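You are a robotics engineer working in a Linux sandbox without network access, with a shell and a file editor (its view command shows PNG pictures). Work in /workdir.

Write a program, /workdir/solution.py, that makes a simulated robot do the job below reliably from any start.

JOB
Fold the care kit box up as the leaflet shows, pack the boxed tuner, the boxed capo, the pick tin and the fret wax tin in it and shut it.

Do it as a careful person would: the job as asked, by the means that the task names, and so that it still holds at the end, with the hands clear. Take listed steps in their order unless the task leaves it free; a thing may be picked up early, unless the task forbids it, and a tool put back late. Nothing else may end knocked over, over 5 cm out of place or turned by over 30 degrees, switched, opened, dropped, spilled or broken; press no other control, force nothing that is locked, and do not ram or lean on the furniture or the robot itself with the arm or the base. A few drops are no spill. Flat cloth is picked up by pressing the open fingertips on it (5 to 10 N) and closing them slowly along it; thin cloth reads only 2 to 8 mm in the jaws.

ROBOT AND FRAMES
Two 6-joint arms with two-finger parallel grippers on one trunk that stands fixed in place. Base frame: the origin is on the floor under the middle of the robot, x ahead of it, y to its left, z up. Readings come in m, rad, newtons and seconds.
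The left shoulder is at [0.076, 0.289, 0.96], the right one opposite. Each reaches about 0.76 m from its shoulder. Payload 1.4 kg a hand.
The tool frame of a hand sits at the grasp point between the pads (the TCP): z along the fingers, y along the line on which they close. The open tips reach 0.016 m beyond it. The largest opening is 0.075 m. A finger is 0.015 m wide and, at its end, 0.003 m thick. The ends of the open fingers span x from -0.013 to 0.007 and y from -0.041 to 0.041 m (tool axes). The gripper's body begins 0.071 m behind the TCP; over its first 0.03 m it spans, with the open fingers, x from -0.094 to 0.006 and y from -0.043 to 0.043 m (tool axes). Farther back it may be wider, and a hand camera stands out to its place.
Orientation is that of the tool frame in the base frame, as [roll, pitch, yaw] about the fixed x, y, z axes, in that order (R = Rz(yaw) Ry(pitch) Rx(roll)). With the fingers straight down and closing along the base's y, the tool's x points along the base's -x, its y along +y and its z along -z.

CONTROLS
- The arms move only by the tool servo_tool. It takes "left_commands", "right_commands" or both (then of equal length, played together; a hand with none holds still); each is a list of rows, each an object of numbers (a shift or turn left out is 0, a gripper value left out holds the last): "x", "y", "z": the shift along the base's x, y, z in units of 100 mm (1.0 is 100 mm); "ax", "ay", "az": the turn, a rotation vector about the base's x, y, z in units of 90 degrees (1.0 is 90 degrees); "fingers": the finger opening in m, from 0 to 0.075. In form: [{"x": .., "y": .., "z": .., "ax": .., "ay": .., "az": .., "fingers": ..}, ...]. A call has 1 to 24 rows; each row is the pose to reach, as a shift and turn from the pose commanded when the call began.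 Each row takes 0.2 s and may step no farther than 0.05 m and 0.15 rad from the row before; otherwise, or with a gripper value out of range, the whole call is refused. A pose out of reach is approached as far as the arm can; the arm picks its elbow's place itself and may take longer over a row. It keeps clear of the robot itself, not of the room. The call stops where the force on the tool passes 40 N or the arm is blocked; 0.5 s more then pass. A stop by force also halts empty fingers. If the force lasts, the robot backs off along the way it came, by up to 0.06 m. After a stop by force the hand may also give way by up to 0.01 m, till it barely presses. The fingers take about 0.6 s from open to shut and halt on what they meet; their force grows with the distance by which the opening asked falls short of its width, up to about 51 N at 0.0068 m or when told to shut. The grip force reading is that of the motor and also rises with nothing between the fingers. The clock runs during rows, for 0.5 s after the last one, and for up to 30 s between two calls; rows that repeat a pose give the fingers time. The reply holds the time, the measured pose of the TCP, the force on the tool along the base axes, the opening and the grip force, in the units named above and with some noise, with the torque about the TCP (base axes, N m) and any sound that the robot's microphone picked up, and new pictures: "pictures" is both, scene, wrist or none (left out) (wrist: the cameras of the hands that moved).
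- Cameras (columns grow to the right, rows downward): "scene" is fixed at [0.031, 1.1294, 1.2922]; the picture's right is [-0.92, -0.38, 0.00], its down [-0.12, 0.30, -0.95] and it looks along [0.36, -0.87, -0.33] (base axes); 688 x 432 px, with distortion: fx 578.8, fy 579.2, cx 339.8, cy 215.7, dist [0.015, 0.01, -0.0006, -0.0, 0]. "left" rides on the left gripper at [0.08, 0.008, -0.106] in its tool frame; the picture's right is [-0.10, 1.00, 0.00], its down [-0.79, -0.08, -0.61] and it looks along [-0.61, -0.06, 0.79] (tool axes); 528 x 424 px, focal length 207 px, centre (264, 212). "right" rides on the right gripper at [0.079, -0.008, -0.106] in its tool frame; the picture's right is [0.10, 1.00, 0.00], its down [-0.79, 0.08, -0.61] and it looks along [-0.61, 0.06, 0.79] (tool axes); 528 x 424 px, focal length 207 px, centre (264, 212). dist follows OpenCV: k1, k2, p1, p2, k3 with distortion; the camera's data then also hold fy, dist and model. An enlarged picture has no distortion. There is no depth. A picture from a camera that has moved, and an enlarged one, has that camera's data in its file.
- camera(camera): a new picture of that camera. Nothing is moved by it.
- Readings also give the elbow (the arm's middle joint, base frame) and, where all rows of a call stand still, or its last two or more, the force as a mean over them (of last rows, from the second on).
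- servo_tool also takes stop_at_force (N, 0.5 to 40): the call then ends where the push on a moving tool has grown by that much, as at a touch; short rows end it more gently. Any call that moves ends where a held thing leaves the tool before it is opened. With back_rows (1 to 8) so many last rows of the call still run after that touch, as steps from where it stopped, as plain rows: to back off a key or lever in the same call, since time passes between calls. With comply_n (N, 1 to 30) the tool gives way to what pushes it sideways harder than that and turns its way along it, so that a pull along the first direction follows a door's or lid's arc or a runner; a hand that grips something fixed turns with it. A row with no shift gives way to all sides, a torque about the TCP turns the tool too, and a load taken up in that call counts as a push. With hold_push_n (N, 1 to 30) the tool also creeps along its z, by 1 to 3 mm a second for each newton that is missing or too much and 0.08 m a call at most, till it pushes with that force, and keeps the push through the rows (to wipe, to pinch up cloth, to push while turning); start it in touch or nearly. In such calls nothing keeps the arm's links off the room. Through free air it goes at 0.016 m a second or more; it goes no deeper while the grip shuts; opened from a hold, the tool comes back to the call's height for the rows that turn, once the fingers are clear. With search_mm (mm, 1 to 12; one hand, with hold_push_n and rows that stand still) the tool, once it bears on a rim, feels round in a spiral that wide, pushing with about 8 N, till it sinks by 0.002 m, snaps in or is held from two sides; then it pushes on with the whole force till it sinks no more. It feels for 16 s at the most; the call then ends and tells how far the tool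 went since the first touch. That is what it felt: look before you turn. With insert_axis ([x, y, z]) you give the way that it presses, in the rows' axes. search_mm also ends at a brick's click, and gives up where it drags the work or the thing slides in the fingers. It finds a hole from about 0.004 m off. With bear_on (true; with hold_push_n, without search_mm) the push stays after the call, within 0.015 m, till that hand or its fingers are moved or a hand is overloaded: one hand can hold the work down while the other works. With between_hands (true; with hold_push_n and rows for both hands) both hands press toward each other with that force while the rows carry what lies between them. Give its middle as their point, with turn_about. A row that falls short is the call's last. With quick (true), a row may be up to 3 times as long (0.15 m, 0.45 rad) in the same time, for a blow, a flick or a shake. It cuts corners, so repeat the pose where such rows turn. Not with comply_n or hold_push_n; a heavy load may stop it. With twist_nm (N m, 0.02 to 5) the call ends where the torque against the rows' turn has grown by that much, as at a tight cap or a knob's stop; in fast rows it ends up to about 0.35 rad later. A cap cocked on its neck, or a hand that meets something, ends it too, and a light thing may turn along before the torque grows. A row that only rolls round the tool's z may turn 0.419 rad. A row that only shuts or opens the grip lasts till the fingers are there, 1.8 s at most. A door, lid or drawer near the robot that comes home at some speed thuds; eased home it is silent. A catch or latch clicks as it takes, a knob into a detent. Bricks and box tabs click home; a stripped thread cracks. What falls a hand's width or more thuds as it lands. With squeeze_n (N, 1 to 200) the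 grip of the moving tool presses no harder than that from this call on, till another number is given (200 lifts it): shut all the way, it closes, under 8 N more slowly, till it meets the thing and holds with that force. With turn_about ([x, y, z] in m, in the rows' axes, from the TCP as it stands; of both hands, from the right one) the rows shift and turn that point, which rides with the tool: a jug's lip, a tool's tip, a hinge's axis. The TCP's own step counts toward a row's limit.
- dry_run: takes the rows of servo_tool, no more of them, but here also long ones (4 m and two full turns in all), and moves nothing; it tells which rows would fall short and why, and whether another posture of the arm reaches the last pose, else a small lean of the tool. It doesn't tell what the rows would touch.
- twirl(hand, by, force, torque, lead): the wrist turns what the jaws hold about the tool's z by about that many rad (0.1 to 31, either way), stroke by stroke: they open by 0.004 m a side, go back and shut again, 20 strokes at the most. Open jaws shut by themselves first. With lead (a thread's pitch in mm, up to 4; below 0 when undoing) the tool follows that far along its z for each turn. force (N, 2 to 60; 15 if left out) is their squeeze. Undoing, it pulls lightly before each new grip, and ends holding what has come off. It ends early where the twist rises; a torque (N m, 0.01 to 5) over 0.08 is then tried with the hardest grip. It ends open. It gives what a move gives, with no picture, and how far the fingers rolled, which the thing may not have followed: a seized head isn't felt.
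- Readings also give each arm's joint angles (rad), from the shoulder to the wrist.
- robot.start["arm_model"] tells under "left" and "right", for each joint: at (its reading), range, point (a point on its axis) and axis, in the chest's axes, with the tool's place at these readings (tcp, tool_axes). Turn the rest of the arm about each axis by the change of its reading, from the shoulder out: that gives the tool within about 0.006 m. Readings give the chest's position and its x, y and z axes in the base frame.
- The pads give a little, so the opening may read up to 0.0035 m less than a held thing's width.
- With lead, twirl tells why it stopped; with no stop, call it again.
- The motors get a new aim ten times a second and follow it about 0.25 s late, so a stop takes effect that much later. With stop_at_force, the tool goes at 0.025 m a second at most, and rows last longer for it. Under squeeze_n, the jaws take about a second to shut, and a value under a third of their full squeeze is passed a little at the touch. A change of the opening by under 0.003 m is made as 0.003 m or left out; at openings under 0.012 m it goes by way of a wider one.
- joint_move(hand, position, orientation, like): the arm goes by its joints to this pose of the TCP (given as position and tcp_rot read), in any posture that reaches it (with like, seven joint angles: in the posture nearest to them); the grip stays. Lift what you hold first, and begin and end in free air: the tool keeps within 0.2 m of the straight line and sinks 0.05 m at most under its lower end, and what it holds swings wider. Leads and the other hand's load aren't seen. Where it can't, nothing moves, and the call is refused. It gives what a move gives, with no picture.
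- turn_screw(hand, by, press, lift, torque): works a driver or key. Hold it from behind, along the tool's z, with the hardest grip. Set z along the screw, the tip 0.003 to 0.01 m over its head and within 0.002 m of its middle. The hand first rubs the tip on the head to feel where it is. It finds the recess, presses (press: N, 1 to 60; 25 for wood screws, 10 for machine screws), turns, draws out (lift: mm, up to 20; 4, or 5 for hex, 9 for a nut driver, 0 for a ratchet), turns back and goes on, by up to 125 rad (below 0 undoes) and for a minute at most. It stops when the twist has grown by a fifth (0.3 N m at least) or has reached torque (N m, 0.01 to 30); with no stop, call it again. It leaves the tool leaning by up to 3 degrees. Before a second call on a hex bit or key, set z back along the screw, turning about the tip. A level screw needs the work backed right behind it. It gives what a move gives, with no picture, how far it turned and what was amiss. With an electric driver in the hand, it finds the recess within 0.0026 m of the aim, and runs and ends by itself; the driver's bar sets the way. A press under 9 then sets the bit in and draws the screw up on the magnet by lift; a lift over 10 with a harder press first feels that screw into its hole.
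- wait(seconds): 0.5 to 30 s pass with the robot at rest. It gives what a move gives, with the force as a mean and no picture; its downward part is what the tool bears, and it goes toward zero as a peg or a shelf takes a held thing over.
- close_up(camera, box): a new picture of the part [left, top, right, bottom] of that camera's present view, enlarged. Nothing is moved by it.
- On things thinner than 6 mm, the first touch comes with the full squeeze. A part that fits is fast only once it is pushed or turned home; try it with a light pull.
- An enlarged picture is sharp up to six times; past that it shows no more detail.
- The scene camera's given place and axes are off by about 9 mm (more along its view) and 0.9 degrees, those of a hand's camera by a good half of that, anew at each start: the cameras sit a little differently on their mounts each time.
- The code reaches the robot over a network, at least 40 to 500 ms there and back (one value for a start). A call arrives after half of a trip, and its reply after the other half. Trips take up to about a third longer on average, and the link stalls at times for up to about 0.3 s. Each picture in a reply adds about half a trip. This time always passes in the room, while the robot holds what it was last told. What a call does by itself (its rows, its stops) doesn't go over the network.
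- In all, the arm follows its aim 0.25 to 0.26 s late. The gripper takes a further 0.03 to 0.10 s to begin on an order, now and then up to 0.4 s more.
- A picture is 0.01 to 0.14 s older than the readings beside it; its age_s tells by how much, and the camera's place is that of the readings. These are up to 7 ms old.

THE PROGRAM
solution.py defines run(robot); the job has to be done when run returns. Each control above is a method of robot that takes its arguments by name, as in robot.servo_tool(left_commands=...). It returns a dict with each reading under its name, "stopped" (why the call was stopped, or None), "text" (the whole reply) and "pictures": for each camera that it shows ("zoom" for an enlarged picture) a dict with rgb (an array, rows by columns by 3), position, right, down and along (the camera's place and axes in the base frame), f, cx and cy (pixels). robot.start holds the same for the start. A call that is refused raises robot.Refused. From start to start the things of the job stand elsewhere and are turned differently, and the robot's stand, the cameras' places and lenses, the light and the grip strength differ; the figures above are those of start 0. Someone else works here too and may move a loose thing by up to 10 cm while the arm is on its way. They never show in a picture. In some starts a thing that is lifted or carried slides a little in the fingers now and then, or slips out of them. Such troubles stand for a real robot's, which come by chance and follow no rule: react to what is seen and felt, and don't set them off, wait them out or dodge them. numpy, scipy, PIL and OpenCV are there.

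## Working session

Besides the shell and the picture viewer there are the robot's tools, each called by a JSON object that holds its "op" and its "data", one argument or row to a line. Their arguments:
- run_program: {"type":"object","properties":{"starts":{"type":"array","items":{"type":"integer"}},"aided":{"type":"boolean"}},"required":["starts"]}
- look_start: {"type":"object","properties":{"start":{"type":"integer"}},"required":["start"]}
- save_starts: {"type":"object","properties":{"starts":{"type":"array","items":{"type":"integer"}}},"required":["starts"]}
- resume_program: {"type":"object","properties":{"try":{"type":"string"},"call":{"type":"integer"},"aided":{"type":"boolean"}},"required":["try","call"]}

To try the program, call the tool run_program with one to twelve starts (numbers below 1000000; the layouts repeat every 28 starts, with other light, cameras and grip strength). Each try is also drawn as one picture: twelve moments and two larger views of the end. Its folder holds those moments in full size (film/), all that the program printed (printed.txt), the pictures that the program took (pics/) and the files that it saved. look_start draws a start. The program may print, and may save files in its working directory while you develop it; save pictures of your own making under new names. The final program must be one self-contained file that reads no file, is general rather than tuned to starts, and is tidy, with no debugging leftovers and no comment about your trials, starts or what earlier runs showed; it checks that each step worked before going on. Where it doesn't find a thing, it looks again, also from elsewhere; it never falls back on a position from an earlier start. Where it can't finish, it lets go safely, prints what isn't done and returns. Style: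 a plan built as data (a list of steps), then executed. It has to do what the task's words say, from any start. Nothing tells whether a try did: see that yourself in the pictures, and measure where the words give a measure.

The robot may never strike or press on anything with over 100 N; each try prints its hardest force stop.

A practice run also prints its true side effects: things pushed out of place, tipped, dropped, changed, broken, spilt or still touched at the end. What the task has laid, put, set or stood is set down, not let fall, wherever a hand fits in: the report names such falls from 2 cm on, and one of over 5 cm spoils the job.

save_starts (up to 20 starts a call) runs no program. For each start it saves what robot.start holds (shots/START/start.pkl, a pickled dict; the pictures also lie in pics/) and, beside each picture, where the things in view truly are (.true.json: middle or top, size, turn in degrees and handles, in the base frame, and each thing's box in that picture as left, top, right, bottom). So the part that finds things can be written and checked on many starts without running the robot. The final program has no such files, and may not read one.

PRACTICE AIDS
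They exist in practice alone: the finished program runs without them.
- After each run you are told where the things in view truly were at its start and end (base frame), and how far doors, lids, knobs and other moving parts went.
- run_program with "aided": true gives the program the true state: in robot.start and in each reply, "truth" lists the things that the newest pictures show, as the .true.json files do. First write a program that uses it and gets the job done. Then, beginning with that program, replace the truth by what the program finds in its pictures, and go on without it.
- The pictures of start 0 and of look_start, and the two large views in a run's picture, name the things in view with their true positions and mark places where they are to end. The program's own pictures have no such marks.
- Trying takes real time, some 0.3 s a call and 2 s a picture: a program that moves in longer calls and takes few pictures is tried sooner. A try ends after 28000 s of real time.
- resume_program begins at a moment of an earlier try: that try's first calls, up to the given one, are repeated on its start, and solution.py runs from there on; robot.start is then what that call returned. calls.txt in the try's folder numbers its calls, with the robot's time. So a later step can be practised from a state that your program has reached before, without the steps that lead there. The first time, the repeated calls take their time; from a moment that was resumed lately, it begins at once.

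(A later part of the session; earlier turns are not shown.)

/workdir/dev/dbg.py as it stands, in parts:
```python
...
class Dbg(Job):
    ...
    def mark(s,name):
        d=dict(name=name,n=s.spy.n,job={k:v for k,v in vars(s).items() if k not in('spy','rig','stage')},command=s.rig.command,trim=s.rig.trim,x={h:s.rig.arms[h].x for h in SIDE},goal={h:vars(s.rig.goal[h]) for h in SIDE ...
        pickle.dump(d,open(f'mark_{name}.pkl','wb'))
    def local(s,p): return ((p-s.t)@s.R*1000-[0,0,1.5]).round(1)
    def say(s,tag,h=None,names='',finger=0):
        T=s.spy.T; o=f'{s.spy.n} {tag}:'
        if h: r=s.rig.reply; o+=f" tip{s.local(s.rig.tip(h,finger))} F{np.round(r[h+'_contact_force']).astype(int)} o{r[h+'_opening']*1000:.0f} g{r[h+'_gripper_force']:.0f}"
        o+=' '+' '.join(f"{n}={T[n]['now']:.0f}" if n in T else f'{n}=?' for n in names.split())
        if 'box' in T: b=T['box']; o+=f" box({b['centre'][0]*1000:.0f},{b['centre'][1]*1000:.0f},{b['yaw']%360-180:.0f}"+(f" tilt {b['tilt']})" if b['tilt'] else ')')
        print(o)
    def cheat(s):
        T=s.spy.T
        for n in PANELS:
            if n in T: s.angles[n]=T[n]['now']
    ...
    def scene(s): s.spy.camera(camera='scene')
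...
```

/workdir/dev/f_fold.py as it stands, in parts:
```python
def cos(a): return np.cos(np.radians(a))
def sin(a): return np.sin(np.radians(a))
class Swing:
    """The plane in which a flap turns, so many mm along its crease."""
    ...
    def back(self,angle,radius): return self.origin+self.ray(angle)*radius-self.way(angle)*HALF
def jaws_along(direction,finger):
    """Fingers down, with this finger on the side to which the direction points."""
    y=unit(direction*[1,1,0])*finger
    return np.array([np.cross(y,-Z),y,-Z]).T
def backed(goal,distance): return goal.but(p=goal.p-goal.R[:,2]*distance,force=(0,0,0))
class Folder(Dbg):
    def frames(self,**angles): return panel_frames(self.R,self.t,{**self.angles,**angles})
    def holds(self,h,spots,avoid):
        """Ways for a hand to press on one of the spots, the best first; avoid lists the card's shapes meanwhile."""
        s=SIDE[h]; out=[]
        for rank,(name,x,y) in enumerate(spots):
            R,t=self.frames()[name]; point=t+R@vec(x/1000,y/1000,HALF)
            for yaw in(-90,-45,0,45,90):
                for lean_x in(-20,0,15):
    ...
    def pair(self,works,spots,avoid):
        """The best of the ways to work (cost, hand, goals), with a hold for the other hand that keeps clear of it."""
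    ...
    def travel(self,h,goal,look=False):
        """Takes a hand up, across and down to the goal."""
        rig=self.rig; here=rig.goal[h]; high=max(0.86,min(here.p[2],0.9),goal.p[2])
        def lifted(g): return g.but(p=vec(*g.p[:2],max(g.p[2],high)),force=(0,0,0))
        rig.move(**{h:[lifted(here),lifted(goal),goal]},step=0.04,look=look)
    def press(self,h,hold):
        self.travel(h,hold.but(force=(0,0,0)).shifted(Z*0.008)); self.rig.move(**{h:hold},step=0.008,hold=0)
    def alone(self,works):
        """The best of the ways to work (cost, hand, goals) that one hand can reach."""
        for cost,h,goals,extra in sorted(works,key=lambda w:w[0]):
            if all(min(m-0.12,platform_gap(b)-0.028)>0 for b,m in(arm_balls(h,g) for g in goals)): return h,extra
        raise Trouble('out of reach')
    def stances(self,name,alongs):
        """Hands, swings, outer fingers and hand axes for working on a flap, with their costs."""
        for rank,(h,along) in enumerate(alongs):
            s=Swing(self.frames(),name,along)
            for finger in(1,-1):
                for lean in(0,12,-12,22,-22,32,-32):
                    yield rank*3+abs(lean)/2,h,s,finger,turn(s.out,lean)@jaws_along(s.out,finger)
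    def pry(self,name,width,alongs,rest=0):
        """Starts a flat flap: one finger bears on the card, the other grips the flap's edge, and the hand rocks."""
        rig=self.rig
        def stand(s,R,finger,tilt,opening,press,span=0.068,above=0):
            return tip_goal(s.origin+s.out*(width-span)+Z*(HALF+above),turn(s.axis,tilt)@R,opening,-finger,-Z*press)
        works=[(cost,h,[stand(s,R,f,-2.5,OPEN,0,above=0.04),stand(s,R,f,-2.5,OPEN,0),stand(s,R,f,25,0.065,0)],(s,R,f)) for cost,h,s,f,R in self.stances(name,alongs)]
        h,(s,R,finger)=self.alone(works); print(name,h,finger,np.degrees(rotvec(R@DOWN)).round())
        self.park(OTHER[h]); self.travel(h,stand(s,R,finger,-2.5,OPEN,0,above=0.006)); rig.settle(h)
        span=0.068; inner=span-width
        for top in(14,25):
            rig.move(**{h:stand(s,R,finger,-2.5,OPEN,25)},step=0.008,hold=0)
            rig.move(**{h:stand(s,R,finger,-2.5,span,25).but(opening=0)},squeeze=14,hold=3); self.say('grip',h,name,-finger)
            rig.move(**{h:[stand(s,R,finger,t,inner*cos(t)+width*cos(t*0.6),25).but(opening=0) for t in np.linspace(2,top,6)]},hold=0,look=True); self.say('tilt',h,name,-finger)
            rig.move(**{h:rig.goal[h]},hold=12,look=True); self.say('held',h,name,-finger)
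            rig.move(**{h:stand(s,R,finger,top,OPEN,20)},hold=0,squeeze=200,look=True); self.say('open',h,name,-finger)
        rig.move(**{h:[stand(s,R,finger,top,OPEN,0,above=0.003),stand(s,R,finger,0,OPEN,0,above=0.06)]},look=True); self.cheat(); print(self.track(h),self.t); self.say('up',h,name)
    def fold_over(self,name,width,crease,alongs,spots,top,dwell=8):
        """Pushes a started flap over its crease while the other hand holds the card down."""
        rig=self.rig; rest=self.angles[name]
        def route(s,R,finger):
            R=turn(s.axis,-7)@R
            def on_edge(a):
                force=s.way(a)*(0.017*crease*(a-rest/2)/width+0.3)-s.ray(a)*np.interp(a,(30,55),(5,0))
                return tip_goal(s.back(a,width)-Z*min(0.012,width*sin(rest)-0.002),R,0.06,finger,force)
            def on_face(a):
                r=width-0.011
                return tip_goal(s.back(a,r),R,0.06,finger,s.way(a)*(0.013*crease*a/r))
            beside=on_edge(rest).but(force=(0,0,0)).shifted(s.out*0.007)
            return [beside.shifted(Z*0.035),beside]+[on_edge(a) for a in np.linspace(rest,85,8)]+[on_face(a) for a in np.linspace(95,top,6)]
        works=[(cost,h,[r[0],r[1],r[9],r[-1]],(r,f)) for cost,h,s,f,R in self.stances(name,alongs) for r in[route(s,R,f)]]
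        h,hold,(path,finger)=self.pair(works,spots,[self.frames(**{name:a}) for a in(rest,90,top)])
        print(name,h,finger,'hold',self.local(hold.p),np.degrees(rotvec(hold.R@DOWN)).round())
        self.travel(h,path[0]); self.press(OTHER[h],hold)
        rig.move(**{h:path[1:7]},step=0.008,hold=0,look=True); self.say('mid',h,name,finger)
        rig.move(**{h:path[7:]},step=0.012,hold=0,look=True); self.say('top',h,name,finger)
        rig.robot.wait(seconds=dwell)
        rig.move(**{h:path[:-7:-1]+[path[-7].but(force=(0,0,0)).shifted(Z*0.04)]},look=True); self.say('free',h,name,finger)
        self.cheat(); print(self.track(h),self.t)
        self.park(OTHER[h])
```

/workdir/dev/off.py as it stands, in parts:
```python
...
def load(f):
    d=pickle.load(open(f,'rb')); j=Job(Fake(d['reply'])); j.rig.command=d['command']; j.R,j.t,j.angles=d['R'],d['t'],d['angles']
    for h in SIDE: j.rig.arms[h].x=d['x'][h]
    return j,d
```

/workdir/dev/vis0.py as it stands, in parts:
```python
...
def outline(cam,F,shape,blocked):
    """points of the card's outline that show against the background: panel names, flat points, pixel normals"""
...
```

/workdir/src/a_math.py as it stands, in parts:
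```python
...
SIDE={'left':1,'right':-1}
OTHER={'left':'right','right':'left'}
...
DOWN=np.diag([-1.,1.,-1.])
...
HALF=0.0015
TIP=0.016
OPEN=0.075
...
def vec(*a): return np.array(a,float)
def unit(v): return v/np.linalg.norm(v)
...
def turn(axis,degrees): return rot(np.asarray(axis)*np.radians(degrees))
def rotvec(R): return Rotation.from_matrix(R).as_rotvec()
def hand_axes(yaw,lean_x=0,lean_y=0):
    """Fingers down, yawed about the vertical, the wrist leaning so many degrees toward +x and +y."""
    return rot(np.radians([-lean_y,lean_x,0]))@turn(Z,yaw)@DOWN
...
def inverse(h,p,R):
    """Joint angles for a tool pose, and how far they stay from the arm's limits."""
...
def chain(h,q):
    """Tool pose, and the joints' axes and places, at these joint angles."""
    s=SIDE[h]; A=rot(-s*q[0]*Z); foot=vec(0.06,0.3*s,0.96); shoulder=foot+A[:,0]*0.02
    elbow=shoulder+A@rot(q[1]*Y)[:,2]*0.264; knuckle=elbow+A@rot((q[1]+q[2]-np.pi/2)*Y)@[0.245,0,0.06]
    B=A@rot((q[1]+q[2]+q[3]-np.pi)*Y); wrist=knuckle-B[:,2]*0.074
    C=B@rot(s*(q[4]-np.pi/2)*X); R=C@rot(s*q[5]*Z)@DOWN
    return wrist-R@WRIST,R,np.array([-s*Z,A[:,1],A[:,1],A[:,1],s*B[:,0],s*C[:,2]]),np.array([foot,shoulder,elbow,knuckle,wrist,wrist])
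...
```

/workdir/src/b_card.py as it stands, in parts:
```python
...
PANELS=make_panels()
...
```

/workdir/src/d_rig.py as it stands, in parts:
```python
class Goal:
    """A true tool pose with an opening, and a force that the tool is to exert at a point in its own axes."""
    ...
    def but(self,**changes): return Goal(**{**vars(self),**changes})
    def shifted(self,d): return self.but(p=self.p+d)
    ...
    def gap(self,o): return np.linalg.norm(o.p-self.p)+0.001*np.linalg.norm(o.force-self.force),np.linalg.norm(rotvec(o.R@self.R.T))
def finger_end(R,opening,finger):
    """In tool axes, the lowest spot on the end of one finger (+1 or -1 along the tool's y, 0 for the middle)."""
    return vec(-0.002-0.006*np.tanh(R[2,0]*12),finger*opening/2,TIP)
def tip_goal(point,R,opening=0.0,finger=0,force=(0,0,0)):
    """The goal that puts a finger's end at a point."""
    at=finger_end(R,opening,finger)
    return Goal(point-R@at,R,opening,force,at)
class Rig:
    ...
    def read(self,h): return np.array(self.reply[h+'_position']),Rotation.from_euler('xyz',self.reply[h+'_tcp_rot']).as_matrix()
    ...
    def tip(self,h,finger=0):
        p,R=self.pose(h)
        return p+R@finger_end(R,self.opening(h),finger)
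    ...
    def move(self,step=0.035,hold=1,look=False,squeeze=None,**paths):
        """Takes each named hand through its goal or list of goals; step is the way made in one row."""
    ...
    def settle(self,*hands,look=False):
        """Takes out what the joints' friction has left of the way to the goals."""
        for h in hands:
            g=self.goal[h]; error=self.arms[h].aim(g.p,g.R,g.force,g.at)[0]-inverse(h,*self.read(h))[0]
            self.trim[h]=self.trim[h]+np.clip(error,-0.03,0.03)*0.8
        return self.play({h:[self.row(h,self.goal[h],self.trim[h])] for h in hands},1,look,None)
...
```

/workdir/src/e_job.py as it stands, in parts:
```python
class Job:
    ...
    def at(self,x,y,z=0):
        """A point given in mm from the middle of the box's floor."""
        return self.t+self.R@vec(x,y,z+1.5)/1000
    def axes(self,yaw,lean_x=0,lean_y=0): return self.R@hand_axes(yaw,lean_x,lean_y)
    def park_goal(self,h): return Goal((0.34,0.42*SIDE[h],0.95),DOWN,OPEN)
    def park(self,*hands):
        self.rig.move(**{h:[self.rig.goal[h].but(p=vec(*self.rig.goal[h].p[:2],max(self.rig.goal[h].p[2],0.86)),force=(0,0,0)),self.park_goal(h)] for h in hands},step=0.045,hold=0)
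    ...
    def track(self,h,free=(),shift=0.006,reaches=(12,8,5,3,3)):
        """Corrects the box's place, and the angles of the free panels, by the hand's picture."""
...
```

```bash
cd /workdir; cat > dev/e28.py <<'P'
def run(robot):
    j=Folder(robot); rig=j.rig
    j.travel('left',tip_goal(j.at(20,40,110),j.axes(-90,0,10),OPEN),look=True); print(j.track('left'),j.t)
    for name,h,along,width,finger,lean,t0,n in (('F','left',35,.048,1,-22,-2.5,6),('N','left',35,.048,-1,0,-2.5,6),('FW','right',-205,.04,-1,0,-2.5,6),('NW','right',-205,.04,1,0,-3.5,6),('LF','right',0,.04,-1,0,-2.5,3)):
        s=Swing(j.frames(),name,along); R=turn(s.out,lean)@jaws_along(s.out,finger)
        def stand(tilt,opening,press,span=0.068,above=0):
            return tip_goal(s.origin+s.out*(width-span)+Z*(HALF+above),turn(s.axis,tilt)@R,opening,-finger,-Z*press)
        j.park(OTHER[h]); j.travel(h,stand(t0,OPEN,0,above=0.04),look=True); j.cheat(); j.track(h); s=Swing(j.frames(),name,along)
        rig.move(**{h:stand(t0,OPEN,0,above=0.006)}); rig.settle(h)
        rig.move(**{h:stand(t0,OPEN,24)},step=0.008,hold=0); print(j.local(rig.tip(h,-finger)),j.local(rig.tip(h,finger)))
        rig.move(**{h:stand(t0,0.068,24).but(opening=0.064)},squeeze=22,hold=0); j.say('grip',h,name,-finger)
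        rig.move(**{h:[stand(t,0.066-0.007*u,24,0.066-0.006*u).but(opening=0.063-0.008*u) for u,t in zip(np.linspace(0,1,n),np.linspace(1,14,n))]},hold=0,look=True); j.say('tilt',h,name,-finger)
        rig.move(**{h:rig.goal[h]},hold=12,look=True); j.say('held',h,name,-finger)
        rig.move(**{h:stand(14,OPEN,20,0.06)},hold=0,look=True); j.say('open',h,name,-finger)
        rig.move(**{h:[stand(14,OPEN,0,0.06,0.003),stand(0,OPEN,0,0.06,0.05)]},hold=0)
P
./mk e28 024 cal
```

```text
resume 024_start10 call 15
```

{"op": "resume_program", "data": {
  "try": "024_start10",
  "call": 15,
  "aided": true
}}

```text
start 10: the program ran to its end; ended at 125 s after 51 calls; force stops 0; side effects: none; picture: runs/037_start10/film.png
truly, at the start (base frame, m): care kit box middle [0.423, 0.015, 0.754], turned -178.0 degrees; boxed tuner middle [0.451, 0.339, 0.764], turned 111.0 degrees; care kit box inside top [0.423, 0.014, 0.756], turned -178.0 degrees; boxed capo middle [0.307, 0.292, 0.762], turned -53.0 degrees; pick tin middle [0.38, -0.401, 0.761], turned 11.0 degrees; fret wax tin middle [0.298, -0.387, 0.762], turned -26.0 degrees; care kit box right front ear middle [0.309, 0.114, 0.754], turned to -0.0 degrees (shut 90.0, open 0.0); care kit box right lid wing middle [0.329, -0.187, 0.754], turned to 0.0 degrees (shut 90.0, open 0.0); care kit box lid middle [0.429, -0.181, 0.754], turned to 0.0 degrees (shut 90.0, open 0.0); care kit box right back ear middle [0.316, -0.088, 0.754], turned to 0.0 degrees (shut 90.0, open 0.0); care kit box wall top middle [0.419, 0.143, 0.754], turned to -0.0 degrees (shut 90.0, open 0.0); care kit box inner wall middle [0.418, 0.17, 0.754], turned to 0.0 degrees (shut 90.0, open 0.0); care kit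 box front wall middle [0.42, 0.116, 0.754], turned to -0.0 degrees (shut 90.0, open 0.0); care kit box back wall middle [0.426, -0.085, 0.754], turned to -0.0 degrees (shut 90.0, open 0.0); care kit box lid flap middle [0.432, -0.272, 0.754], turned to 0.0 degrees (shut 90.0, open 0.0); care kit box right side middle [0.313, 0.012, 0.754], turned to 0.0 degrees (shut 90.0, open 0.0)
truly, at the end (base frame, m): care kit box middle [0.422, 0.015, 0.755], turned -179.0 degrees; boxed tuner middle [0.451, 0.339, 0.764], turned 111.0 degrees; care kit box inside top [0.422, 0.013, 0.756], turned -179.0 degrees; boxed capo middle [0.307, 0.292, 0.762], turned -53.0 degrees; pick tin middle [0.379, -0.401, 0.761], turned 11.0 degrees; care kit box lid flap middle [0.43, -0.272, 0.757], turned to 7.6 degrees (shut 90.0, open 0.0); care kit box lid middle [0.427, -0.181, 0.754], turned to 0.0 degrees (shut 90.0, open 0.0); care kit box left lid wing middle [0.527, -0.182, 0.757], turned to 8.6 degrees (shut 90.0, open 0.0); care kit box right lid wing middle [0.327, -0.187, 0.755], turned to 0.4 degrees (shut 90.0, open 0.0); care kit box back wall middle [0.425, -0.086, 0.755], turned to -0.0 degrees (shut 90.0, open 0.0); care kit box left back ear middle [0.535, -0.082, 0.757], turned to 0.0 degrees (shut 90.0, open 0.0); care kit box right back ear middle [0.314, -0.088, 0.755], turned to 0.0 degrees (shut 90.0, open 0.0); packing board middle [0.425, -0.031, 0.746], turned -88.0 degrees; care kit box left side middle [0.533, 0.018, 0.757], turned to 5.8 degrees (shut 90.0, open 0.0); care kit box right side middle [0.311, 0.012, 0.755], turned to 0.5 degrees (shut 90.0, open 0.0); care kit box inner wall middle [0.418, 0.17, 0.755], turned to -0.0 degrees (shut 90.0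, open 0.0)
truly, parts that move: care kit box right front ear turns from 90 (shut) to 0 (open) degrees: -0 at the start, -0 to -0 on the way, 0 at the end; care kit box right lid wing turns from 90 (shut) to 0 (open) degrees: 0 at the start, 0 to 0.4 on the way, 0.4 at the end; care kit box lid turns from 90 (shut) to 0 (open) degrees: 0 at the start, 0 to 0.1 on the way, 0 at the end; care kit box right back ear turns from 90 (shut) to 0 (open) degrees: 0 at the start, 0 to 0.1 on the way, 0 at the end; care kit box wall top turns from 90 (shut) to 0 (open) degrees: -0 at the start, -0 to -0 on the way, -0 at the end; care kit box inner wall turns from 90 (shut) to 0 (open) degrees: 0 at the start, 0 to 0 on the way, -0 at the end; care kit box front wall turns from 90 (shut) to 0 (open) degrees: -0 at the start, -0 to -0 on the way, 0 at the end; care kit box back wall turns from 90 (shut) to 0 (open) degrees: -0 at the start, -0.1 to 0.1 on the way, -0 at the end
0.9416666666666667 [0.4161 0.0203 0.7545]
[64.6 38.9 -1.7] [139.4  39.3  -5.1]
22 grip: tip[65.6 38.3 -2.6] F[ 2  0 28] o68 g0 F=0 box(425,15,2)
23 tilt: tip[67.1 38.2 -5.1] F[-1  3 27] o61 g11 F=21 box(425,15,2)
24 held: tip[72.1 37.7 -5.2] F[-2  2 28] o57 g12 F=20 box(425,15,2)
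25 open: tip[74.4 36.2 -0.3] F[-3  2 25] o74 g0 F=6 box(425,15,2)
[-72.9  36.6  -2. ] [-147.8   36.5   -3.2]
32 grip: tip[-72.9  36.   -2.2] F[-2 -3 26] o66 g0 N=0 box(424,15,2)
33 tilt: tip[-73.3  36.3   0.3] F[ 0 -2 24] o57 g0 N=0 box(424,15,2)
34 held: tip[-73.4  35.7  -0.1] F[ 0 -2 25] o54 g0 N=0 box(424,15,2)
35 open: tip[-75.   35.8  -0.2] F[ 2 -2 22] o74 g0 N=0 box(424,15,2)
[  53.3 -204.9   -1.2] [ 127.7 -205.3   -4.6]
42 grip: tip[  53.5 -205.1   -1.7] F[ 0  2 24] o66 g17 FW=0 box(424,15,2)
43 tilt: tip[  52.8 -204.8   -2.7] F[-1  0 29] o64 g18 FW=26 box(424,15,2)
44 held: tip[  59.7 -205.1   -2.3] F[ 0  2 25] o57 g12 FW=25 box(424,15,2)
45 open: tip[  61.7 -204.6   -1.3] F[-2  0 20] o74 g0 FW=9 box(424,15,2)
[ -63.3 -206.6   -4.3] [-137.8 -206.4   -5.8]
52 grip: tip[ -64.5 -206.7   -4.3] F[-3  1 28] o68 g1 NW=0 box(423,15,2)
53 tilt: tip[ -64.3 -206.4   -1.4] F[ 1  1 24] o54 g0 NW=0 box(422,15,2)
54 held: tip[ -64.  -206.    -1.1] F[ 0  1 24] o54 g0 NW=0 box(422,15,2)
55 open: tip[ -65.6 -205.4   -2.3] F[ 3  1 22] o74 g0 NW=0 box(422,15,2)
[  -2.6 -242.1   -2. ] [  -2.  -317.    -4.5]
62 grip: tip[  -3.  -242.6   -2.1] F[ 2 -2 25] o65 g4 LF=0 box(422,14,2)
63 tilt: tip[  -1.9 -243.3   -0.5] F[ 1  0 25] o61 g15 LF=26 box(422,14,2)
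64 held: tip[  -2.1 -248.3   -0.8] F[ 3  1 22] o55 g0 LF=8 box(422,15,2)
65 open: tip[  -1.6 -249.    -0.1] F[ 3  1 21] o74 g0 LF=8 box(422,15,1)
```

```bash
cd /workdir; python3 - <<'P'
s=open('dev/f_fold.py').read()
i=s.index('    def pry('); j=s.index('    def fold_over(')
s=s[:i]+'''    def pry(self,name,width,alongs,top):
        """Starts a flat flap: one finger bears on the card, the other grips the flap's edge, and the hand rocks."""
        rig=self.rig; rest=self.angles.get(name,0); inner=0.068-width*cos(rest)
        def stand(s,R,finger,tilt,opening,press,above=0,creep=0):
            return tip_goal(s.origin-s.out*(inner-creep)+Z*(HALF+above),turn(s.axis,tilt)@R,opening,-finger,-Z*press)
        works=[(cost,h,[stand(s,R,f,-2.5,OPEN,0,above=0.04),stand(s,R,f,-2.5,OPEN,0),stand(s,R,f,top,0.065,0)],(s,R,f)) for cost,h,s,f,R in self.stances(name,alongs)]
        h,(s,R,finger)=self.alone(works); print(name,h,finger,np.degrees(rotvec(R@DOWN)).round())
        if rig.goal[OTHER[h]].gap(self.park_goal(OTHER[h]))[0]>0.01: self.park(OTHER[h])
        self.travel(h,stand(s,R,finger,-2.5,OPEN,0,above=0.006)); rig.settle(h)
        middle=finger_end(R,0,0)
        rig.move(**{h:stand(s,R,finger,-2.5,OPEN,24).but(at=middle)},step=0.008,hold=0); print(self.local(rig.tip(h,-finger)),self.local(rig.tip(h,finger)))
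        rig.move(**{h:stand(s,R,finger,-2.5,0.068,24).but(at=middle,opening=0.064)},squeeze=22,hold=0); self.say('grip',h,name,-finger)
        path=[]
        for u in np.linspace(0,1,6):
            t=top*u; rise=(width*sin(rest+3)+inner*sin(t))/width; gap=inner*cos(t)+width*np.sqrt(1-rise**2)-0.005*u
            path.append(stand(s,R,finger,t,gap,24,creep=0.005*u).but(opening=gap-0.005))
        rig.move(**{h:path},hold=0,look=True); self.say(f'tilt {gap:.3f}',h,name,-finger)
        rig.move(**{h:[stand(s,R,finger,top,OPEN,20,creep=0.005)]*2+[stand(s,R,finger,top,OPEN,0,0.003,0.005),stand(s,R,finger,0,OPEN,0,0.06)]},look=True); self.cheat(); print(self.track(h),self.t); self.say('up',h,name)
'''+s[j:]
s=s.replace("""here=rig.goal[h]; high=max(0.86,min(here.p[2],0.9),goal.p[2])""","""here=rig.goal[h]; high=max(0.83,goal.p[2])""")
s=s.replace("[r[0],r[1],r[9],r[-1]]","[r[0].shifted(Z*0.03),r[1],r[9],r[-1]]").replace("[stand(s,R,f,-2.5,OPEN,0,above=0.04)","[stand(s,R,f,-2.5,OPEN,0,above=0.06)")
open('dev/f_fold.py','w').write(s)
P
cat > dev/e26.py <<'P'
def run(robot):
    j=Folder(robot); rig=j.rig
    j.travel('left',tip_goal(j.at(20,40,110),j.axes(-90,0,10),OPEN),look=True); print(j.track('left'),j.t)
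    A=[('left',35),('right',-35)]
    for name,spots in(('F',[('base',-55,-50),('base',-55,50),('base',-30,-55),('base',-30,55)]),('N',[('base',45,-50),('base',45,50),('base',25,-55),('base',25,55)])):
        for k in range(4):
            a=j.angles.get(name,0)
            if a>16: break
            j.pry(name,0.048,A,15 if a<4 else 25)
        j.mark(name+'p')
        j.fold_over(name,0.048,0.147,A,spots,132); j.mark(name)
    j.scene()
P
./mk e26 024 cal
```

```text
resume 024_start10 call 15
```

{"op": "resume_program", "data": {
  "try": "024_start10",
  "call": 15,
  "aided": true
}}

```text
start 10: the program crashed; ended at 65 s after 13 calls; force stops 0; side effects: none; picture: runs/038_start10/film.png
truly, at the start (base frame, m): care kit box middle [0.423, 0.015, 0.754], turned -178.0 degrees; boxed tuner middle [0.451, 0.339, 0.764], turned 111.0 degrees; care kit box inside top [0.423, 0.014, 0.756], turned -178.0 degrees; boxed capo middle [0.307, 0.292, 0.762], turned -53.0 degrees; pick tin middle [0.38, -0.401, 0.761], turned 11.0 degrees; fret wax tin middle [0.298, -0.387, 0.762], turned -26.0 degrees; care kit box right front ear middle [0.309, 0.114, 0.754], turned to -0.0 degrees (shut 90.0, open 0.0); care kit box right lid wing middle [0.329, -0.187, 0.754], turned to 0.0 degrees (shut 90.0, open 0.0); care kit box lid middle [0.429, -0.181, 0.754], turned to 0.0 degrees (shut 90.0, open 0.0); care kit box right back ear middle [0.316, -0.088, 0.754], turned to 0.0 degrees (shut 90.0, open 0.0); care kit box wall top middle [0.419, 0.143, 0.754], turned to -0.0 degrees (shut 90.0, open 0.0); care kit box inner wall middle [0.418, 0.17, 0.754], turned to 0.0 degrees (shut 90.0, open 0.0); care kit box front wall middle [0.42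, 0.116, 0.754], turned to -0.0 degrees (shut 90.0, open 0.0); care kit box back wall middle [0.426, -0.085, 0.754], turned to -0.0 degrees (shut 90.0, open 0.0); care kit box lid flap middle [0.432, -0.272, 0.754], turned to 0.0 degrees (shut 90.0, open 0.0); care kit box right side middle [0.313, 0.012, 0.754], turned to 0.0 degrees (shut 90.0, open 0.0)
truly, at the end (base frame, m): care kit box middle [0.426, 0.015, 0.754], turned -178.0 degrees; boxed tuner middle [0.451, 0.339, 0.764], turned 111.0 degrees; care kit box inside top [0.426, 0.014, 0.756], turned -178.0 degrees; boxed capo middle [0.307, 0.292, 0.762], turned -53.0 degrees; pick tin middle [0.379, -0.401, 0.761], turned 11.0 degrees; fret wax tin middle [0.298, -0.387, 0.762], turned -26.0 degrees; care kit box left side middle [0.535, 0.018, 0.762], turned to 17.0 degrees (shut 90.0, open 0.0); care kit box left front ear middle [0.532, 0.121, 0.762], turned to 0.1 degrees (shut 90.0, open 0.0); care kit box front wall middle [0.423, 0.116, 0.755], turned to 0.1 degrees (shut 90.0, open 0.0); care kit box left back ear middle [0.538, -0.082, 0.762], turned to 0.0 degrees (shut 90.0, open 0.0); care kit box wall top middle [0.422, 0.143, 0.755], turned to -0.0 degrees (shut 90.0, open 0.0); packing board middle [0.425, -0.031, 0.746], turned -88.0 degrees; care kit box inner wall middle [0.421, 0.17, 0.755], turned to -0.0 degrees (shut 90.0, open 0.0); care kit box back wall middle [0.429, -0.085, 0.754], turned to 0.0 degrees (shut 90.0, open 0.0); care kit box right side middle [0.315, 0.012, 0.754], turned to 0.0 degrees (shut 90.0, open 0.0); care kit box right front ear middle [0.312, 0.115, 0.755], turned to 0.0 degrees (shut 90.0, open 0.0)
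truly, parts that move: care kit box right front ear turns from 90 (shut) to 0 (open) degrees: -0 at the start, -0 to -0 on the way, 0 at the end; care kit box right lid wing turns from 90 (shut) to 0 (open) degrees: 0 at the start, 0 to 0 on the way, 0 at the end; care kit box lid turns from 90 (shut) to 0 (open) degrees: 0 at the start, 0 to 0 on the way, 0 at the end; care kit box right back ear turns from 90 (shut) to 0 (open) degrees: 0 at the start, 0 to 0 on the way, 0 at the end; care kit box wall top turns from 90 (shut) to 0 (open) degrees: -0 at the start, -0 to -0 on the way, -0 at the end; care kit box inner wall turns from 90 (shut) to 0 (open) degrees: 0 at the start, 0 to 0 on the way, -0 at the end; care kit box front wall turns from 90 (shut) to 0 (open) degrees: -0 at the start, -0 to 0.1 on the way, 0.1 at the end; care kit box back wall turns from 90 (shut) to 0 (open) degrees: -0 at the start, -0 to 0.1 on the way, 0 at the end
0.952755905511811 [0.4153 0.0197 0.7545]
F left 1 [-17. -18. -86.]
[64.5 38.6 -1.3] [139.   38.3  -4.8]
20 grip: tip[67.  36.8 -2.6] F[ 0  2 27] o69 g15 F=0 box(424,15,2)
21 tilt 0.062: tip[67.3 36.7 -4. ] F[-1  3 29] o65 g12 F=25 box(424,15,2)
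0.9533333333333334 [0.418  0.021  0.7545]
22 up: tip[106.4  32.1  61.7] F[-8  3 -1] o75 g0 F=6 box(424,15,2)
F left 1 [-17. -18. -86.]
[63.8 37.7 -1.1] [138.2  37.6  -4.6]
26 grip: tip[67.  34.9 -1.2] F[ 0  1 27] o68 g17 F=6 box(426,15,2)
27 tilt 0.059: tip[72.4 32.8 -0.9] F[-3  3 27] o57 g8 F=42 box(426,15,2)
0.9727891156462585 [0.4196 0.0208 0.7545]
28 up: tip[107.1  35.2  62.3] F[-6  3  0] o75 g0 F=17 box(426,15,2)
Traceback (most recent call last):
  File "solution.py", line 589, in run
    j.fold_over(name,0.048,0.147,A,spots,132); j.mark(name)
    ~~~~~~~~~~~^^^^^^^^^^^^^^^^^^^^^^^^^^^^^^
  File "solution.py", line 570, in fold_over
    h,hold,(path,finger)=self.pair(works,spots,[self.frames(**{name:a}) for a in(rest,90,top)])
                         ~~~~~~~~~^^^^^^^^^^^^^^^^^^^^^^^^^^^^^^^^^^^^^^^^^^^^^^^^^^^^^^^^^^^^^
  File "solution.py", line 517, in pair
    if best is None: raise Trouble('no way for the two hands to reach')
                     ^^^^^^^^^^^^^^^^^^^^^^^^^^^^^^^^^^^^^^^^^^^^^^^^^^
<run_path>.Trouble: no way for the two hands to reach
```

```bash
cd /workdir; python3 - <<'P'
import json,glob,numpy as np
for s in range(14):
    T={}
    for f in glob.glob(f'shots/{s}/pics/*.true.json'):
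        d=json.load(open(f))
        for t in (d if isinstance(d,list) else d['things']): T[t['name']]=t
    b=T['care kit box']; c=np.array(b['centre'][:2]); a=np.radians(b['yaw']-180); R=np.array([[np.cos(a),-np.sin(a)],[np.sin(a),np.cos(a)]])
    o=f"{s:2d} box {c} {(b['yaw'])%360-180:4.0f} board {T['packing board']['centre'][:2]} {T['packing board']['yaw']+90:3.0f}"
    for n in('boxed tuner','boxed capo','pick tin','fret wax tin'):
        if n in T: o+=f" {n.split()[-2][:2]+n.split()[-1][:2]}{((np.array(T[n]['centre'][:2])-c)@R*1000).round().astype(int)}z{T[n]['centre'][2]*1000:.0f}t{T[n]['tilt']}"
    print(o)
P
```

```text
 0 box [0.486 0.025]    0 board [0.486, -0.021]   0 botu[ 84 307]z764t0 boca[-123  220]z762t0 piti[  12 -392]z761t0 wati[-103 -465]z749t0
 1 box [0.377 0.125]    4 board [0.381, 0.078]   4 botu[ 98 338]z764t0 boca[-86 318]z762t0 piti[ 123 -386]z761t0 wati[  -3 -427]z762t0
 2 box [ 0.434 -0.042]    1 board [0.435, -0.089]   1 botu[ 89 333]z764t0 boca[-10 359]z758t15 piti[ 128 -315]z761t0 wati[  54 -458]z755t19
 3 box [0.392 0.229]  -14 board [0.359, 0.115]   1 botu[ 24 279]z764t0 boca[-236  180]z762t0 piti[ 138 -394]z761t0 wati[ 204 -460]z762t0
 4 box [0.508 0.005]    1 board [0.509, -0.042]   1 botu[ 37 219]z764t0 boca[-129  203]z762t0 piti[ -43 -449]z757t23 wati[  56 -456]z756t20
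 5 box [0.417 0.104]   -6 board [0.385, 0.018]   1 botu[-50 283]z764t0 boca[-139  320]z756t12 piti[ 125 -328]z761t0 wati[-127 -378]z762t0Traceback (most recent call last):
  File "<stdin>", line 8, in <module>
KeyError: 'packing board'
```

```bash
cd /workdir; cat >> dev/f_fold.py <<'P'
    def slide(self,t,yaw):
        """Slides the flat blank to a new place under a fingertip of each hand."""
        rig=self.rig; R=turn(Z,yaw); paths={}
        for h,spot in(('left',vec(-0.01,0.06,HALF)),('right',vec(-0.01,-0.18,HALF))):
            a,b=self.t+self.R@spot,t+R@spot; pull=unit(b-a)*min(4.5,np.linalg.norm(b-a)*400)
            works=[(np.hypot(x,y),h,[tip_goal(p,axes) for p in(a+Z*0.08,a,b)],axes) for x in(0,-15,-30) for y in(0,15,30) for axes in[hand_axes(0,x,SIDE[h]*y)]]
            axes=self.alone(works)[1]
            paths[h]=[tip_goal(a+Z*0.007,axes),tip_goal(a,axes,force=-Z*11),tip_goal(a,axes,force=pull-Z*11),tip_goal(b,axes,force=pull-Z*11),tip_goal(b,axes,force=-Z*9),tip_goal(b+Z*0.004,axes),tip_goal(b+Z*0.09,axes,OPEN)]
            self.travel(h,paths[h][0])
        rig.move(**{h:p[1:-1] for h,p in paths.items()},step=0.01,hold=0); rig.move(**{h:p[-1] for h,p in paths.items()},look=True)
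        self.R,self.t=R,t
        for h in SIDE: print(self.track(h,shift=0.015,reaches=(25,16,10,6,3,3)),self.t)
        self.say('slid')
P
cat > dev/e26.py <<'P'
def run(robot):
    j=Folder(robot); rig=j.rig
    j.travel('left',tip_goal(j.at(20,40,110),j.axes(-90,0,10),OPEN),look=True); print(j.track('left'),j.t)
    j.slide(vec(0.385,0.05,j.t[2]),0); j.mark('slid')
    A=[('left',35),('right',-35)]
    for name,spots in(('F',[('base',-55,-50),('base',-55,50),('base',-30,-55),('base',-30,55)]),('N',[('base',45,-50),('base',45,50),('base',25,-55),('base',25,55)])):
        for k in range(4):
            a=j.angles.get(name,0)
            if a>16: break
            j.pry(name,0.048,A,15 if a<4 else 25)
        j.mark(name+'p')
        j.fold_over(name,0.048,0.147,A,spots,132); j.mark(name)
    j.scene()
P
./mk e26 024 cal
```

```text
resume 024_start10 call 15
```

{"op": "resume_program", "data": {
  "try": "024_start10",
  "call": 15,
  "aided": true
}}

```text
start 10: the program crashed; ended at 80 s after 18 calls; force stops 0; side effects: none; picture: runs/039_start10/film.png
truly, at the start (base frame, m): care kit box middle [0.423, 0.015, 0.754], turned -178.0 degrees; boxed tuner middle [0.451, 0.339, 0.764], turned 111.0 degrees; care kit box inside top [0.423, 0.014, 0.756], turned -178.0 degrees; boxed capo middle [0.307, 0.292, 0.762], turned -53.0 degrees; pick tin middle [0.38, -0.401, 0.761], turned 11.0 degrees; fret wax tin middle [0.298, -0.387, 0.762], turned -26.0 degrees; care kit box right front ear middle [0.309, 0.114, 0.754], turned to -0.0 degrees (shut 90.0, open 0.0); care kit box right lid wing middle [0.329, -0.187, 0.754], turned to 0.0 degrees (shut 90.0, open 0.0); care kit box lid middle [0.429, -0.181, 0.754], turned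 to 0.0 degrees (shut 90.0, open 0.0); care kit box right back ear middle [0.316, -0.088, 0.754], turned to 0.0 degrees (shut 90.0, open 0.0); care kit box wall top middle [0.419, 0.143, 0.754], turned to -0.0 degrees (shut 90.0, open 0.0); care kit box inner wall middle [0.418, 0.17, 0.754], turned to 0.0 degrees (shut 90.0, open 0.0); care kit box front wall middle [0.42, 0.116, 0.754], turned to -0.0 degrees (shut 90.0, open 0.0); care kit box back wall middle [0.426, -0.085, 0.754], turned to -0.0 degrees (shut 90.0, open 0.0); care kit box lid flap middle [0.432, -0.272, 0.754], turned to 0.0 degrees (shut 90.0, open 0.0); care kit box right side middle [0.313, 0.012, 0.754], turned to 0.0 degrees (shut 90.0, open 0.0)
truly, at the end (base frame, m): care kit box middle [0.404, 0.032, 0.754], turned 180.0 degrees; boxed tuner middle [0.451, 0.339, 0.764], turned 111.0 degrees; care kit box inside top [0.404, 0.031, 0.756], turned 180.0 degrees; boxed capo middle [0.307, 0.292, 0.762], turned -53.0 degrees; pick tin middle [0.379, -0.401, 0.761], turned 11.0 degrees; fret wax tin middle [0.298, -0.387, 0.762], turned -26.0 degrees; care kit box left side middle [0.514, 0.032, 0.762], turned to 18.3 degrees (shut 90.0, open 0.0); care kit box left front ear middle [0.514, 0.135, 0.762], turned to 0.1 degrees (shut 90.0, open 0.0); care kit box front wall middle [0.405, 0.133, 0.755], turned to 0.0 degrees (shut 90.0, open 0.0); care kit box left back ear middle [0.513, -0.068, 0.762], turned to 0.0 degrees (shut 90.0, open 0.0); packing board middle [0.425, -0.031, 0.746], turned -88.0 degrees; care kit box wall top middle [0.405, 0.161, 0.755], turned to -0.0 degrees (shut 90.0, open 0.0); care kit box inner wall middle [0.405, 0.188, 0.755], turned to -0.0 degrees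 (shut 90.0, open 0.0); care kit box back wall middle [0.404, -0.068, 0.755], turned to 0.0 degrees (shut 90.0, open 0.0); care kit box right side middle [0.294, 0.033, 0.755], turned to 0.1 degrees (shut 90.0, open 0.0); care kit box right front ear middle [0.294, 0.135, 0.755], turned to 0.0 degrees (shut 90.0, open 0.0)
truly, parts that move: care kit box right front ear turns from 90 (shut) to 0 (open) degrees: -0 at the start, -0 to -0 on the way, 0 at the end; care kit box right lid wing turns from 90 (shut) to 0 (open) degrees: 0 at the start, 0 to 0.2 on the way, 0.2 at the end; care kit box lid turns from 90 (shut) to 0 (open) degrees: 0 at the start, 0 to 0 on the way, 0 at the end; care kit box right back ear turns from 90 (shut) to 0 (open) degrees: 0 at the start, 0 to 0 on the way, 0 at the end; care kit box wall top turns from 90 (shut) to 0 (open) degrees: -0 at the start, -0 to -0 on the way, -0 at the end; care kit box inner wall turns from 90 (shut) to 0 (open) degrees: 0 at the start, 0 to 0 on the way, -0 at the end; care kit box front wall turns from 90 (shut) to 0 (open) degrees: -0 at the start, -0 to 0.1 on the way, 0 at the end; care kit box back wall turns from 90 (shut) to 0 (open) degrees: -0 at the start, -0 to 0.1 on the way, 0 at the end
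0.9448818897637795 [0.4151 0.0196 0.7545]
0.9078947368421053 [0.3953 0.0384 0.7545]
0.9775280898876404 [0.3926 0.0356 0.7545]
20 slid:  box(403,32,0)
F left 1 [ -9.  -9. -89.]
[64.7 37.1 -1.3] [139.1  37.   -5. ]
25 grip: tip[65.4 34.8 -2.3] F[ 5 -1 25] o72 g16 F=0 box(403,32,0)
26 tilt 0.062: tip[63.9 34.9 -2.5] F[-2  2 29] o69 g13 F=26 box(403,32,0)
0.9545454545454546 [0.3956 0.0387 0.7545]
27 up: tip[105.   30.2  61.6] F[-6  3 -1] o75 g0 F=6 box(403,32,0)
F left 1 [ -9.  -9. -89.]
[63.4 37.3 -2.2] [137.8  37.1  -6.1]
31 grip: tip[64.8 35.6 -3.1] F[ 0  1 26] o70 g17 F=6 box(404,33,0)
32 tilt 0.059: tip[68.7 35.  -3.1] F[-3  1 27] o60 g8 F=45 box(404,33,0)
0.9537037037037037 [0.3974 0.0382 0.7545]
33 up: tip[105.7  35.5  62.8] F[-8  4 -1] o75 g0 F=18 box(404,32,0)
F left -1 hold [-57.8 -52.8  16. ] [  8. -19. -44.]
Traceback (most recent call last):
  File "solution.py", line 603, in run
    j.fold_over(name,0.048,0.147,A,spots,132); j.mark(name)
    ~~~~~~~~~~~^^^^^^^^^^^^^^^^^^^^^^^^^^^^^^
  File "solution.py", line 572, in fold_over
    self.travel(h,path[0]); self.press(OTHER[h],hold)
    ~~~~~~~~~~~^^^^^^^^^^^
  File "solution.py", line 523, in travel
    rig.move(**{h:[lifted(here),lifted(goal),goal]},step=0.04,look=look)
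    ~~~~~~~~^^^^^^^^^^^^^^^^^^^^^^^^^^^^^^^^^^^^^^^^^^^^^^^^^^^^^^^^^^^^
  File "solution.py", line 323, in move
    rows[h].append(self.row(h,a.toward(b,j/n),self.trim[h]))
                   ~~~~~~~~^^^^^^^^^^^^^^^^^^^^^^^^^^^^^^^^
  File "solution.py", line 312, in row
    if margin<0: raise Trouble(f'the {h} hand cannot reach {goal.p.round(3)}')
                 ^^^^^^^^^^^^^^^^^^^^^^^^^^^^^^^^^^^^^^^^^^^^^^^^^^^^^^^^^^^^^
<run_path>.Trouble: the left hand cannot reach [0.502 0.074 0.832]
```

```bash
cd /workdir; python3 - <<'P'
s=open('dev/f_fold.py').read()
s=s.replace("rig.move(**{h:[lifted(here),lifted(goal),goal]},step=0.04,look=look)","rig.move(**{h:[lifted(here)]+joint_path(h,lifted(here),lifted(goal))+[goal]},step=0.04,look=look)")
s=s.replace("class Folder(Dbg):",'''def joint_path(h,a,b):
    """Goals from a to b along which the joints turn evenly."""
    qa,qb=inverse(h,a.p,a.R)[0],inverse(h,b.p,b.R)[0]; n=int(np.abs(qb-qa).max()/0.35)+1
    return [Goal(*chain(h,qa+(qb-qa)*(i+1)/n)[:2],b.opening) for i in range(n)]
class Folder(Dbg):
    def park(self,*hands):
        for h in hands:
            if self.rig.goal[h].gap(self.park_goal(h))[0]>0.01: self.travel(h,self.park_goal(h))''')
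s=s.replace("if rig.goal[OTHER[h]].gap(self.park_goal(OTHER[h]))[0]>0.01: self.park(OTHER[h])","self.park(OTHER[h])")
s=s.replace("high=max(0.83,goal.p[2])","high=0.835")
s=s.replace("for finger in(1,-1):\n                for lean in(0,12,-12,22,-22,32,-32):\n                    yield rank*3+abs(lean)/2,h,s,finger,turn(s.out,lean)@jaws_along(s.out,finger)","""for finger in(1,-1):
                for lean in(0,12,-12,22,-22,32,-32):
                    R=turn(s.out,lean)@jaws_along(s.out,finger)
                    yield rank*3+abs(lean)/2+self.rig.goal[h].gap(Goal(s.origin,R,0))[1]*3,h,s,finger,R""")
open('dev/f_fold.py','w').write(s)
P
cat > dev/e26.py <<'P'
def run(robot):
    j=Folder(robot); rig=j.rig
    A=[('left',35),('right',-35)]
    for name,spots in(('F',[('base',-55,-50),('base',-55,50),('base',-30,-55),('base',-30,55)]),('N',[('base',45,-50),('base',45,50),('base',25,-55),('base',25,55)])):
        for k in range(4):
            a=j.angles.get(name,0)
            if a>16: break
            j.pry(name,0.048,A,15 if a<4 else 25)
        j.mark(name+'p')
        j.fold_over(name,0.048,0.147,A,spots,132); j.mark(name)
    j.scene()
P
./mk e26 039 Fp
```

```text
resume 039_start10 call 33
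```

{"op": "resume_program", "data": {
  "try": "039_start10",
  "call": 33,
  "aided": true
}}

```text
start 10: the program ran to its end; ended at 167 s after 35 calls; force stops 0; side effects: none; picture: runs/040_start10/film.png
truly, at the start (base frame, m): care kit box middle [0.423, 0.015, 0.754], turned -178.0 degrees; boxed tuner middle [0.451, 0.339, 0.764], turned 111.0 degrees; care kit box inside top [0.423, 0.014, 0.756], turned -178.0 degrees; boxed capo middle [0.307, 0.292, 0.762], turned -53.0 degrees; pick tin middle [0.38, -0.401, 0.761], turned 11.0 degrees; fret wax tin middle [0.298, -0.387, 0.762], turned -26.0 degrees; care kit box right front ear middle [0.309, 0.114, 0.754], turned to -0.0 degrees (shut 90.0, open 0.0); care kit box right lid wing middle [0.329, -0.187, 0.754], turned to 0.0 degrees (shut 90.0, open 0.0); care kit box lid middle [0.429, -0.181, 0.754], turned to 0.0 degrees (shut 90.0, open 0.0); care kit box right back ear middle [0.316, -0.088, 0.754], turned to 0.0 degrees (shut 90.0, open 0.0); care kit box wall top middle [0.419, 0.143, 0.754], turned to -0.0 degrees (shut 90.0, open 0.0); care kit box inner wall middle [0.418, 0.17, 0.754], turned to 0.0 degrees (shut 90.0, open 0.0); care kit box front wall middle [0.42, 0.116, 0.754], turned to -0.0 degrees (shut 90.0, open 0.0); care kit box back wall middle [0.426, -0.085, 0.754], turned to -0.0 degrees (shut 90.0, open 0.0); care kit box lid flap middle [0.432, -0.272, 0.754], turned to 0.0 degrees (shut 90.0, open 0.0); care kit box right side middle [0.313, 0.012, 0.754], turned to 0.0 degrees (shut 90.0, open 0.0)
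truly, at the end (base frame, m): care kit box middle [0.402, 0.033, 0.754], turned 180.0 degrees; boxed tuner middle [0.451, 0.339, 0.764], turned 111.0 degrees; care kit box inside top [0.402, 0.031, 0.756], turned 180.0 degrees; boxed capo middle [0.307, 0.292, 0.762], turned -53.0 degrees; pick tin middle [0.38, -0.401, 0.761], turned 11.0 degrees; fret wax tin middle [0.298, -0.387, 0.762], turned -26.0 degrees; care kit box right side middle [0.31, 0.033, 0.778], turned to 77.1 degrees (shut 90.0, open 0.0); care kit box right front ear middle [0.31, 0.136, 0.778], turned to 0.0 degrees (shut 90.0, open 0.0); care kit box front wall middle [0.402, 0.134, 0.755], turned to 0.1 degrees (shut 90.0, open 0.0); care kit box wall top middle [0.402, 0.161, 0.755], turned to -0.0 degrees (shut 90.0, open 0.0); care kit box right back ear middle [0.309, -0.067, 0.778], turned to 0.0 degrees (shut 90.0, open 0.0); care kit box inner wall middle [0.402, 0.188, 0.755], turned to -0.0 degrees (shut 90.0, open 0.0); packing board middle [0.425, -0.031, 0.746], turned -88.0 degrees; care kit box left side middle [0.493, 0.033, 0.778], turned to 79.0 degrees (shut 90.0, open 0.0); care kit box back wall middle [0.401, -0.068, 0.755], turned to 0.0 degrees (shut 90.0, open 0.0); care kit box left front ear middle [0.494, 0.135, 0.778], turned to -1.2 degrees (shut 90.0, open 0.0)
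truly, parts that move: care kit box right front ear turns from 90 (shut) to 0 (open) degrees: -0 at the start, -0 to 0.1 on the way, 0 at the end; care kit box right lid wing turns from 90 (shut) to 0 (open) degrees: 0 at the start, 0 to 0.2 on the way, 0.2 at the end; care kit box lid turns from 90 (shut) to 0 (open) degrees: 0 at the start, -0.1 to 0 on the way, -0.1 at the end; care kit box right back ear turns from 90 (shut) to 0 (open) degrees: 0 at the start, 0 to 0.6 on the way, 0 at the end; care kit box wall top turns from 90 (shut) to 0 (open) degrees: -0 at the start, -0 to -0 on the way, -0 at the end; care kit box inner wall turns from 90 (shut) to 0 (open) degrees: 0 at the start, 0 to 0 on the way, -0 at the end; care kit box front wall turns from 90 (shut) to 0 (open) degrees: -0 at the start, -0 to 0.1 on the way, 0.1 at the end; care kit box back wall turns from 90 (shut) to 0 (open) degrees: -0 at the start, -0 to 0.3 on the way, 0 at the end
F left 1 hold [-60.5 -52.   15. ] [-16. -16.  90.]
37 mid: tip[118.2  36.   20. ] F[ 8 -1 -4] o60 g1 F=47 box(404,33,0)
38 top: tip[62.2 35.7 22.3] F[4 1 4] o60 g1 F=135 box(404,33,0)
40 free: tip[91.8 32.5 72.6] F[-4  1 -2] o60 g0 F=79 box(405,33,0)
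0.9770114942528736 [0.4009 0.0409 0.7545]
N left -1 [  0.   0. -89.]
[-70.8  36.8  -0.8] [-145.7   36.6   -2.8]
45 grip: tip[-72.4  37.7  -1.3] F[-4 -1 26] o68 g21 N=0 box(402,33,0)
46 tilt 0.062: tip[-78.5  37.8   0.1] F[ 0 -2 24] o59 g11 N=23 box(403,33,0)
0.7777777777777778 [0.3949 0.0366 0.7545]
47 up: tip[-99.9  40.5  60. ] F[ 3 -2 -1] o75 g0 N=6 box(403,33,0)
N left -1 [  0.   0. -89.]
[-71.2  37.4  -1.1] [-146.1   37.3   -3.1]
51 grip: tip[-73.1  38.1  -1.6] F[ 0 -2 26] o65 g5 N=6 box(400,33,0)
52 tilt 0.059: tip[-78.5  38.9   0.8] F[ 3 -4 24] o55 g6 N=40 box(401,33,0)
0.7659574468085106 [0.3923 0.0361 0.7545]
53 up: tip[-103.1   36.3   58.6] F[ 2 -2  0] o74 g0 N=16 box(401,33,0)
N left -1 [  0.   0. -89.]
[-68.7  37.1  -1. ] [-143.2   36.9   -2.9]
57 grip: tip[-71.2  38.6  -1.4] F[-1 -3 24] o65 g4 N=16 box(399,33,0)
58 tilt 0.056: tip[-76.1  39.    1.3] F[ 4 -3 22] o52 g7 N=50 box(400,33,0)
0.7553191489361702 [0.3917 0.0364 0.7545]
59 up: tip[-104.2   35.8   58.8] F[ 3 -3 -2] o75 g0 N=22 box(400,33,0)
N left -1 hold [ 47.8 -58.6  13.8] [ 40. -16.  44.]
63 mid: tip[-114.1   35.6   24.1] F[-4  1 -4] o60 g1 N=49 box(400,34,0)
64 top: tip[-60.   37.8  27.1] F[-5  3  5] o60 g1 N=130 box(401,34,0)
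66 free: tip[-91.4  36.   71.2] F[ 1  0 -3] o60 g0 N=77 box(401,35,0)
0.9848484848484849 [0.3907 0.0382 0.7545]
```

```bash
cd /workdir; cat >> dev/f_fold.py <<'P'
    def fold_ear(self,name,top,dwell=8):
        """Sweeps an ear round with the closed fingers while the other hand holds the floor down."""
        rig=self.rig; rest=self.angles.get(name,0); sx,sy=np.sign(PANELS[name].outline[0,:2]); h='left' if sy>0 else 'right'
        s=Swing(self.frames(),name,sx*100); floor=self.at(0,0,9)[2]; radius=0.04
        def route(first,last,lean):
            def goal(a,off=0.0):
                way=unit(s.way(a)*[1,1,0]); yaw=np.degrees(np.arctan2(-way[1],-way[0]))+np.interp(a,(0,top),(first,last))
                R=hand_axes(yaw,*lean); at=vec(0.002,0,TIP); point=(s.back(a,radius)-way*(0.004+off))*[1,1,0]+Z*floor
                return Goal(point-R@at,R,0,way*(0 if off else 0.0155*(a-rest/2)*0.043/radius+0.3),at)
            return [goal(rest,0.022).shifted(Z*0.055),goal(rest,0.022)]+[goal(a) for a in np.linspace(rest,top,12)],[goal(a,0.006) for a in np.linspace(top,top*0.5,5)]
        turning=np.sign(s.axis[2])
        works=[(abs(first-last)/-20*np.sign((first-last)*turning)+np.hypot(*lean),h,[r[0][0],r[0][1],r[0][5],r[0][9],r[0][-1]],(r,first,last,lean)) for first in(-80,-40,0,40,80) for last in(-80,-40,0,40,80) if (first-last)*turning>=0 for lean in((0,0),(0,SIDE[h]*12),(-12,0),(-12,SIDE[h]*12)) for r in[route(first,last,lean)]]
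        h,hold,((path,back),*how)=self.pair(works,[('base',x*sx,-y*sy) for x,y in((-30,50),(0,55),(-50,60),(20,60))],[self.frames(**{name:a}) for a in(rest,90,top)])
        print(name,h,how,'hold',self.local(hold.p),np.degrees(rotvec(hold.R@DOWN)).round())
        self.press(OTHER[h],hold); self.travel(h,path[0])
        rig.move(**{h:path[1:6]},step=0.012,hold=0,look=True); self.say('mid',h,f'{name} {name[0]}')
        rig.move(**{h:path[6:]},step=0.012,hold=0,look=True); self.say('top',h,f'{name} {name[0]}')
        rig.robot.wait(seconds=dwell)
        rig.move(**{h:back+[back[-1].shifted(Z*0.06)]},look=True); self.say('free',h,f'{name} {name[0]}')
        self.cheat(); print(self.track(h),self.t)
        self.park(OTHER[h],h)
P
cat > dev/e29.py <<'P'
def run(robot):
    j=Folder(robot); rig=j.rig; j.park('left')
    for name in('FF','NF','FB','NB'): j.fold_ear(name,152); j.mark(name)
    j.scene(); j.say('end',None,'F N FF NF FB NB')
P
./mk e29 040 N
```

```text
resume 040_start10 call 67
```

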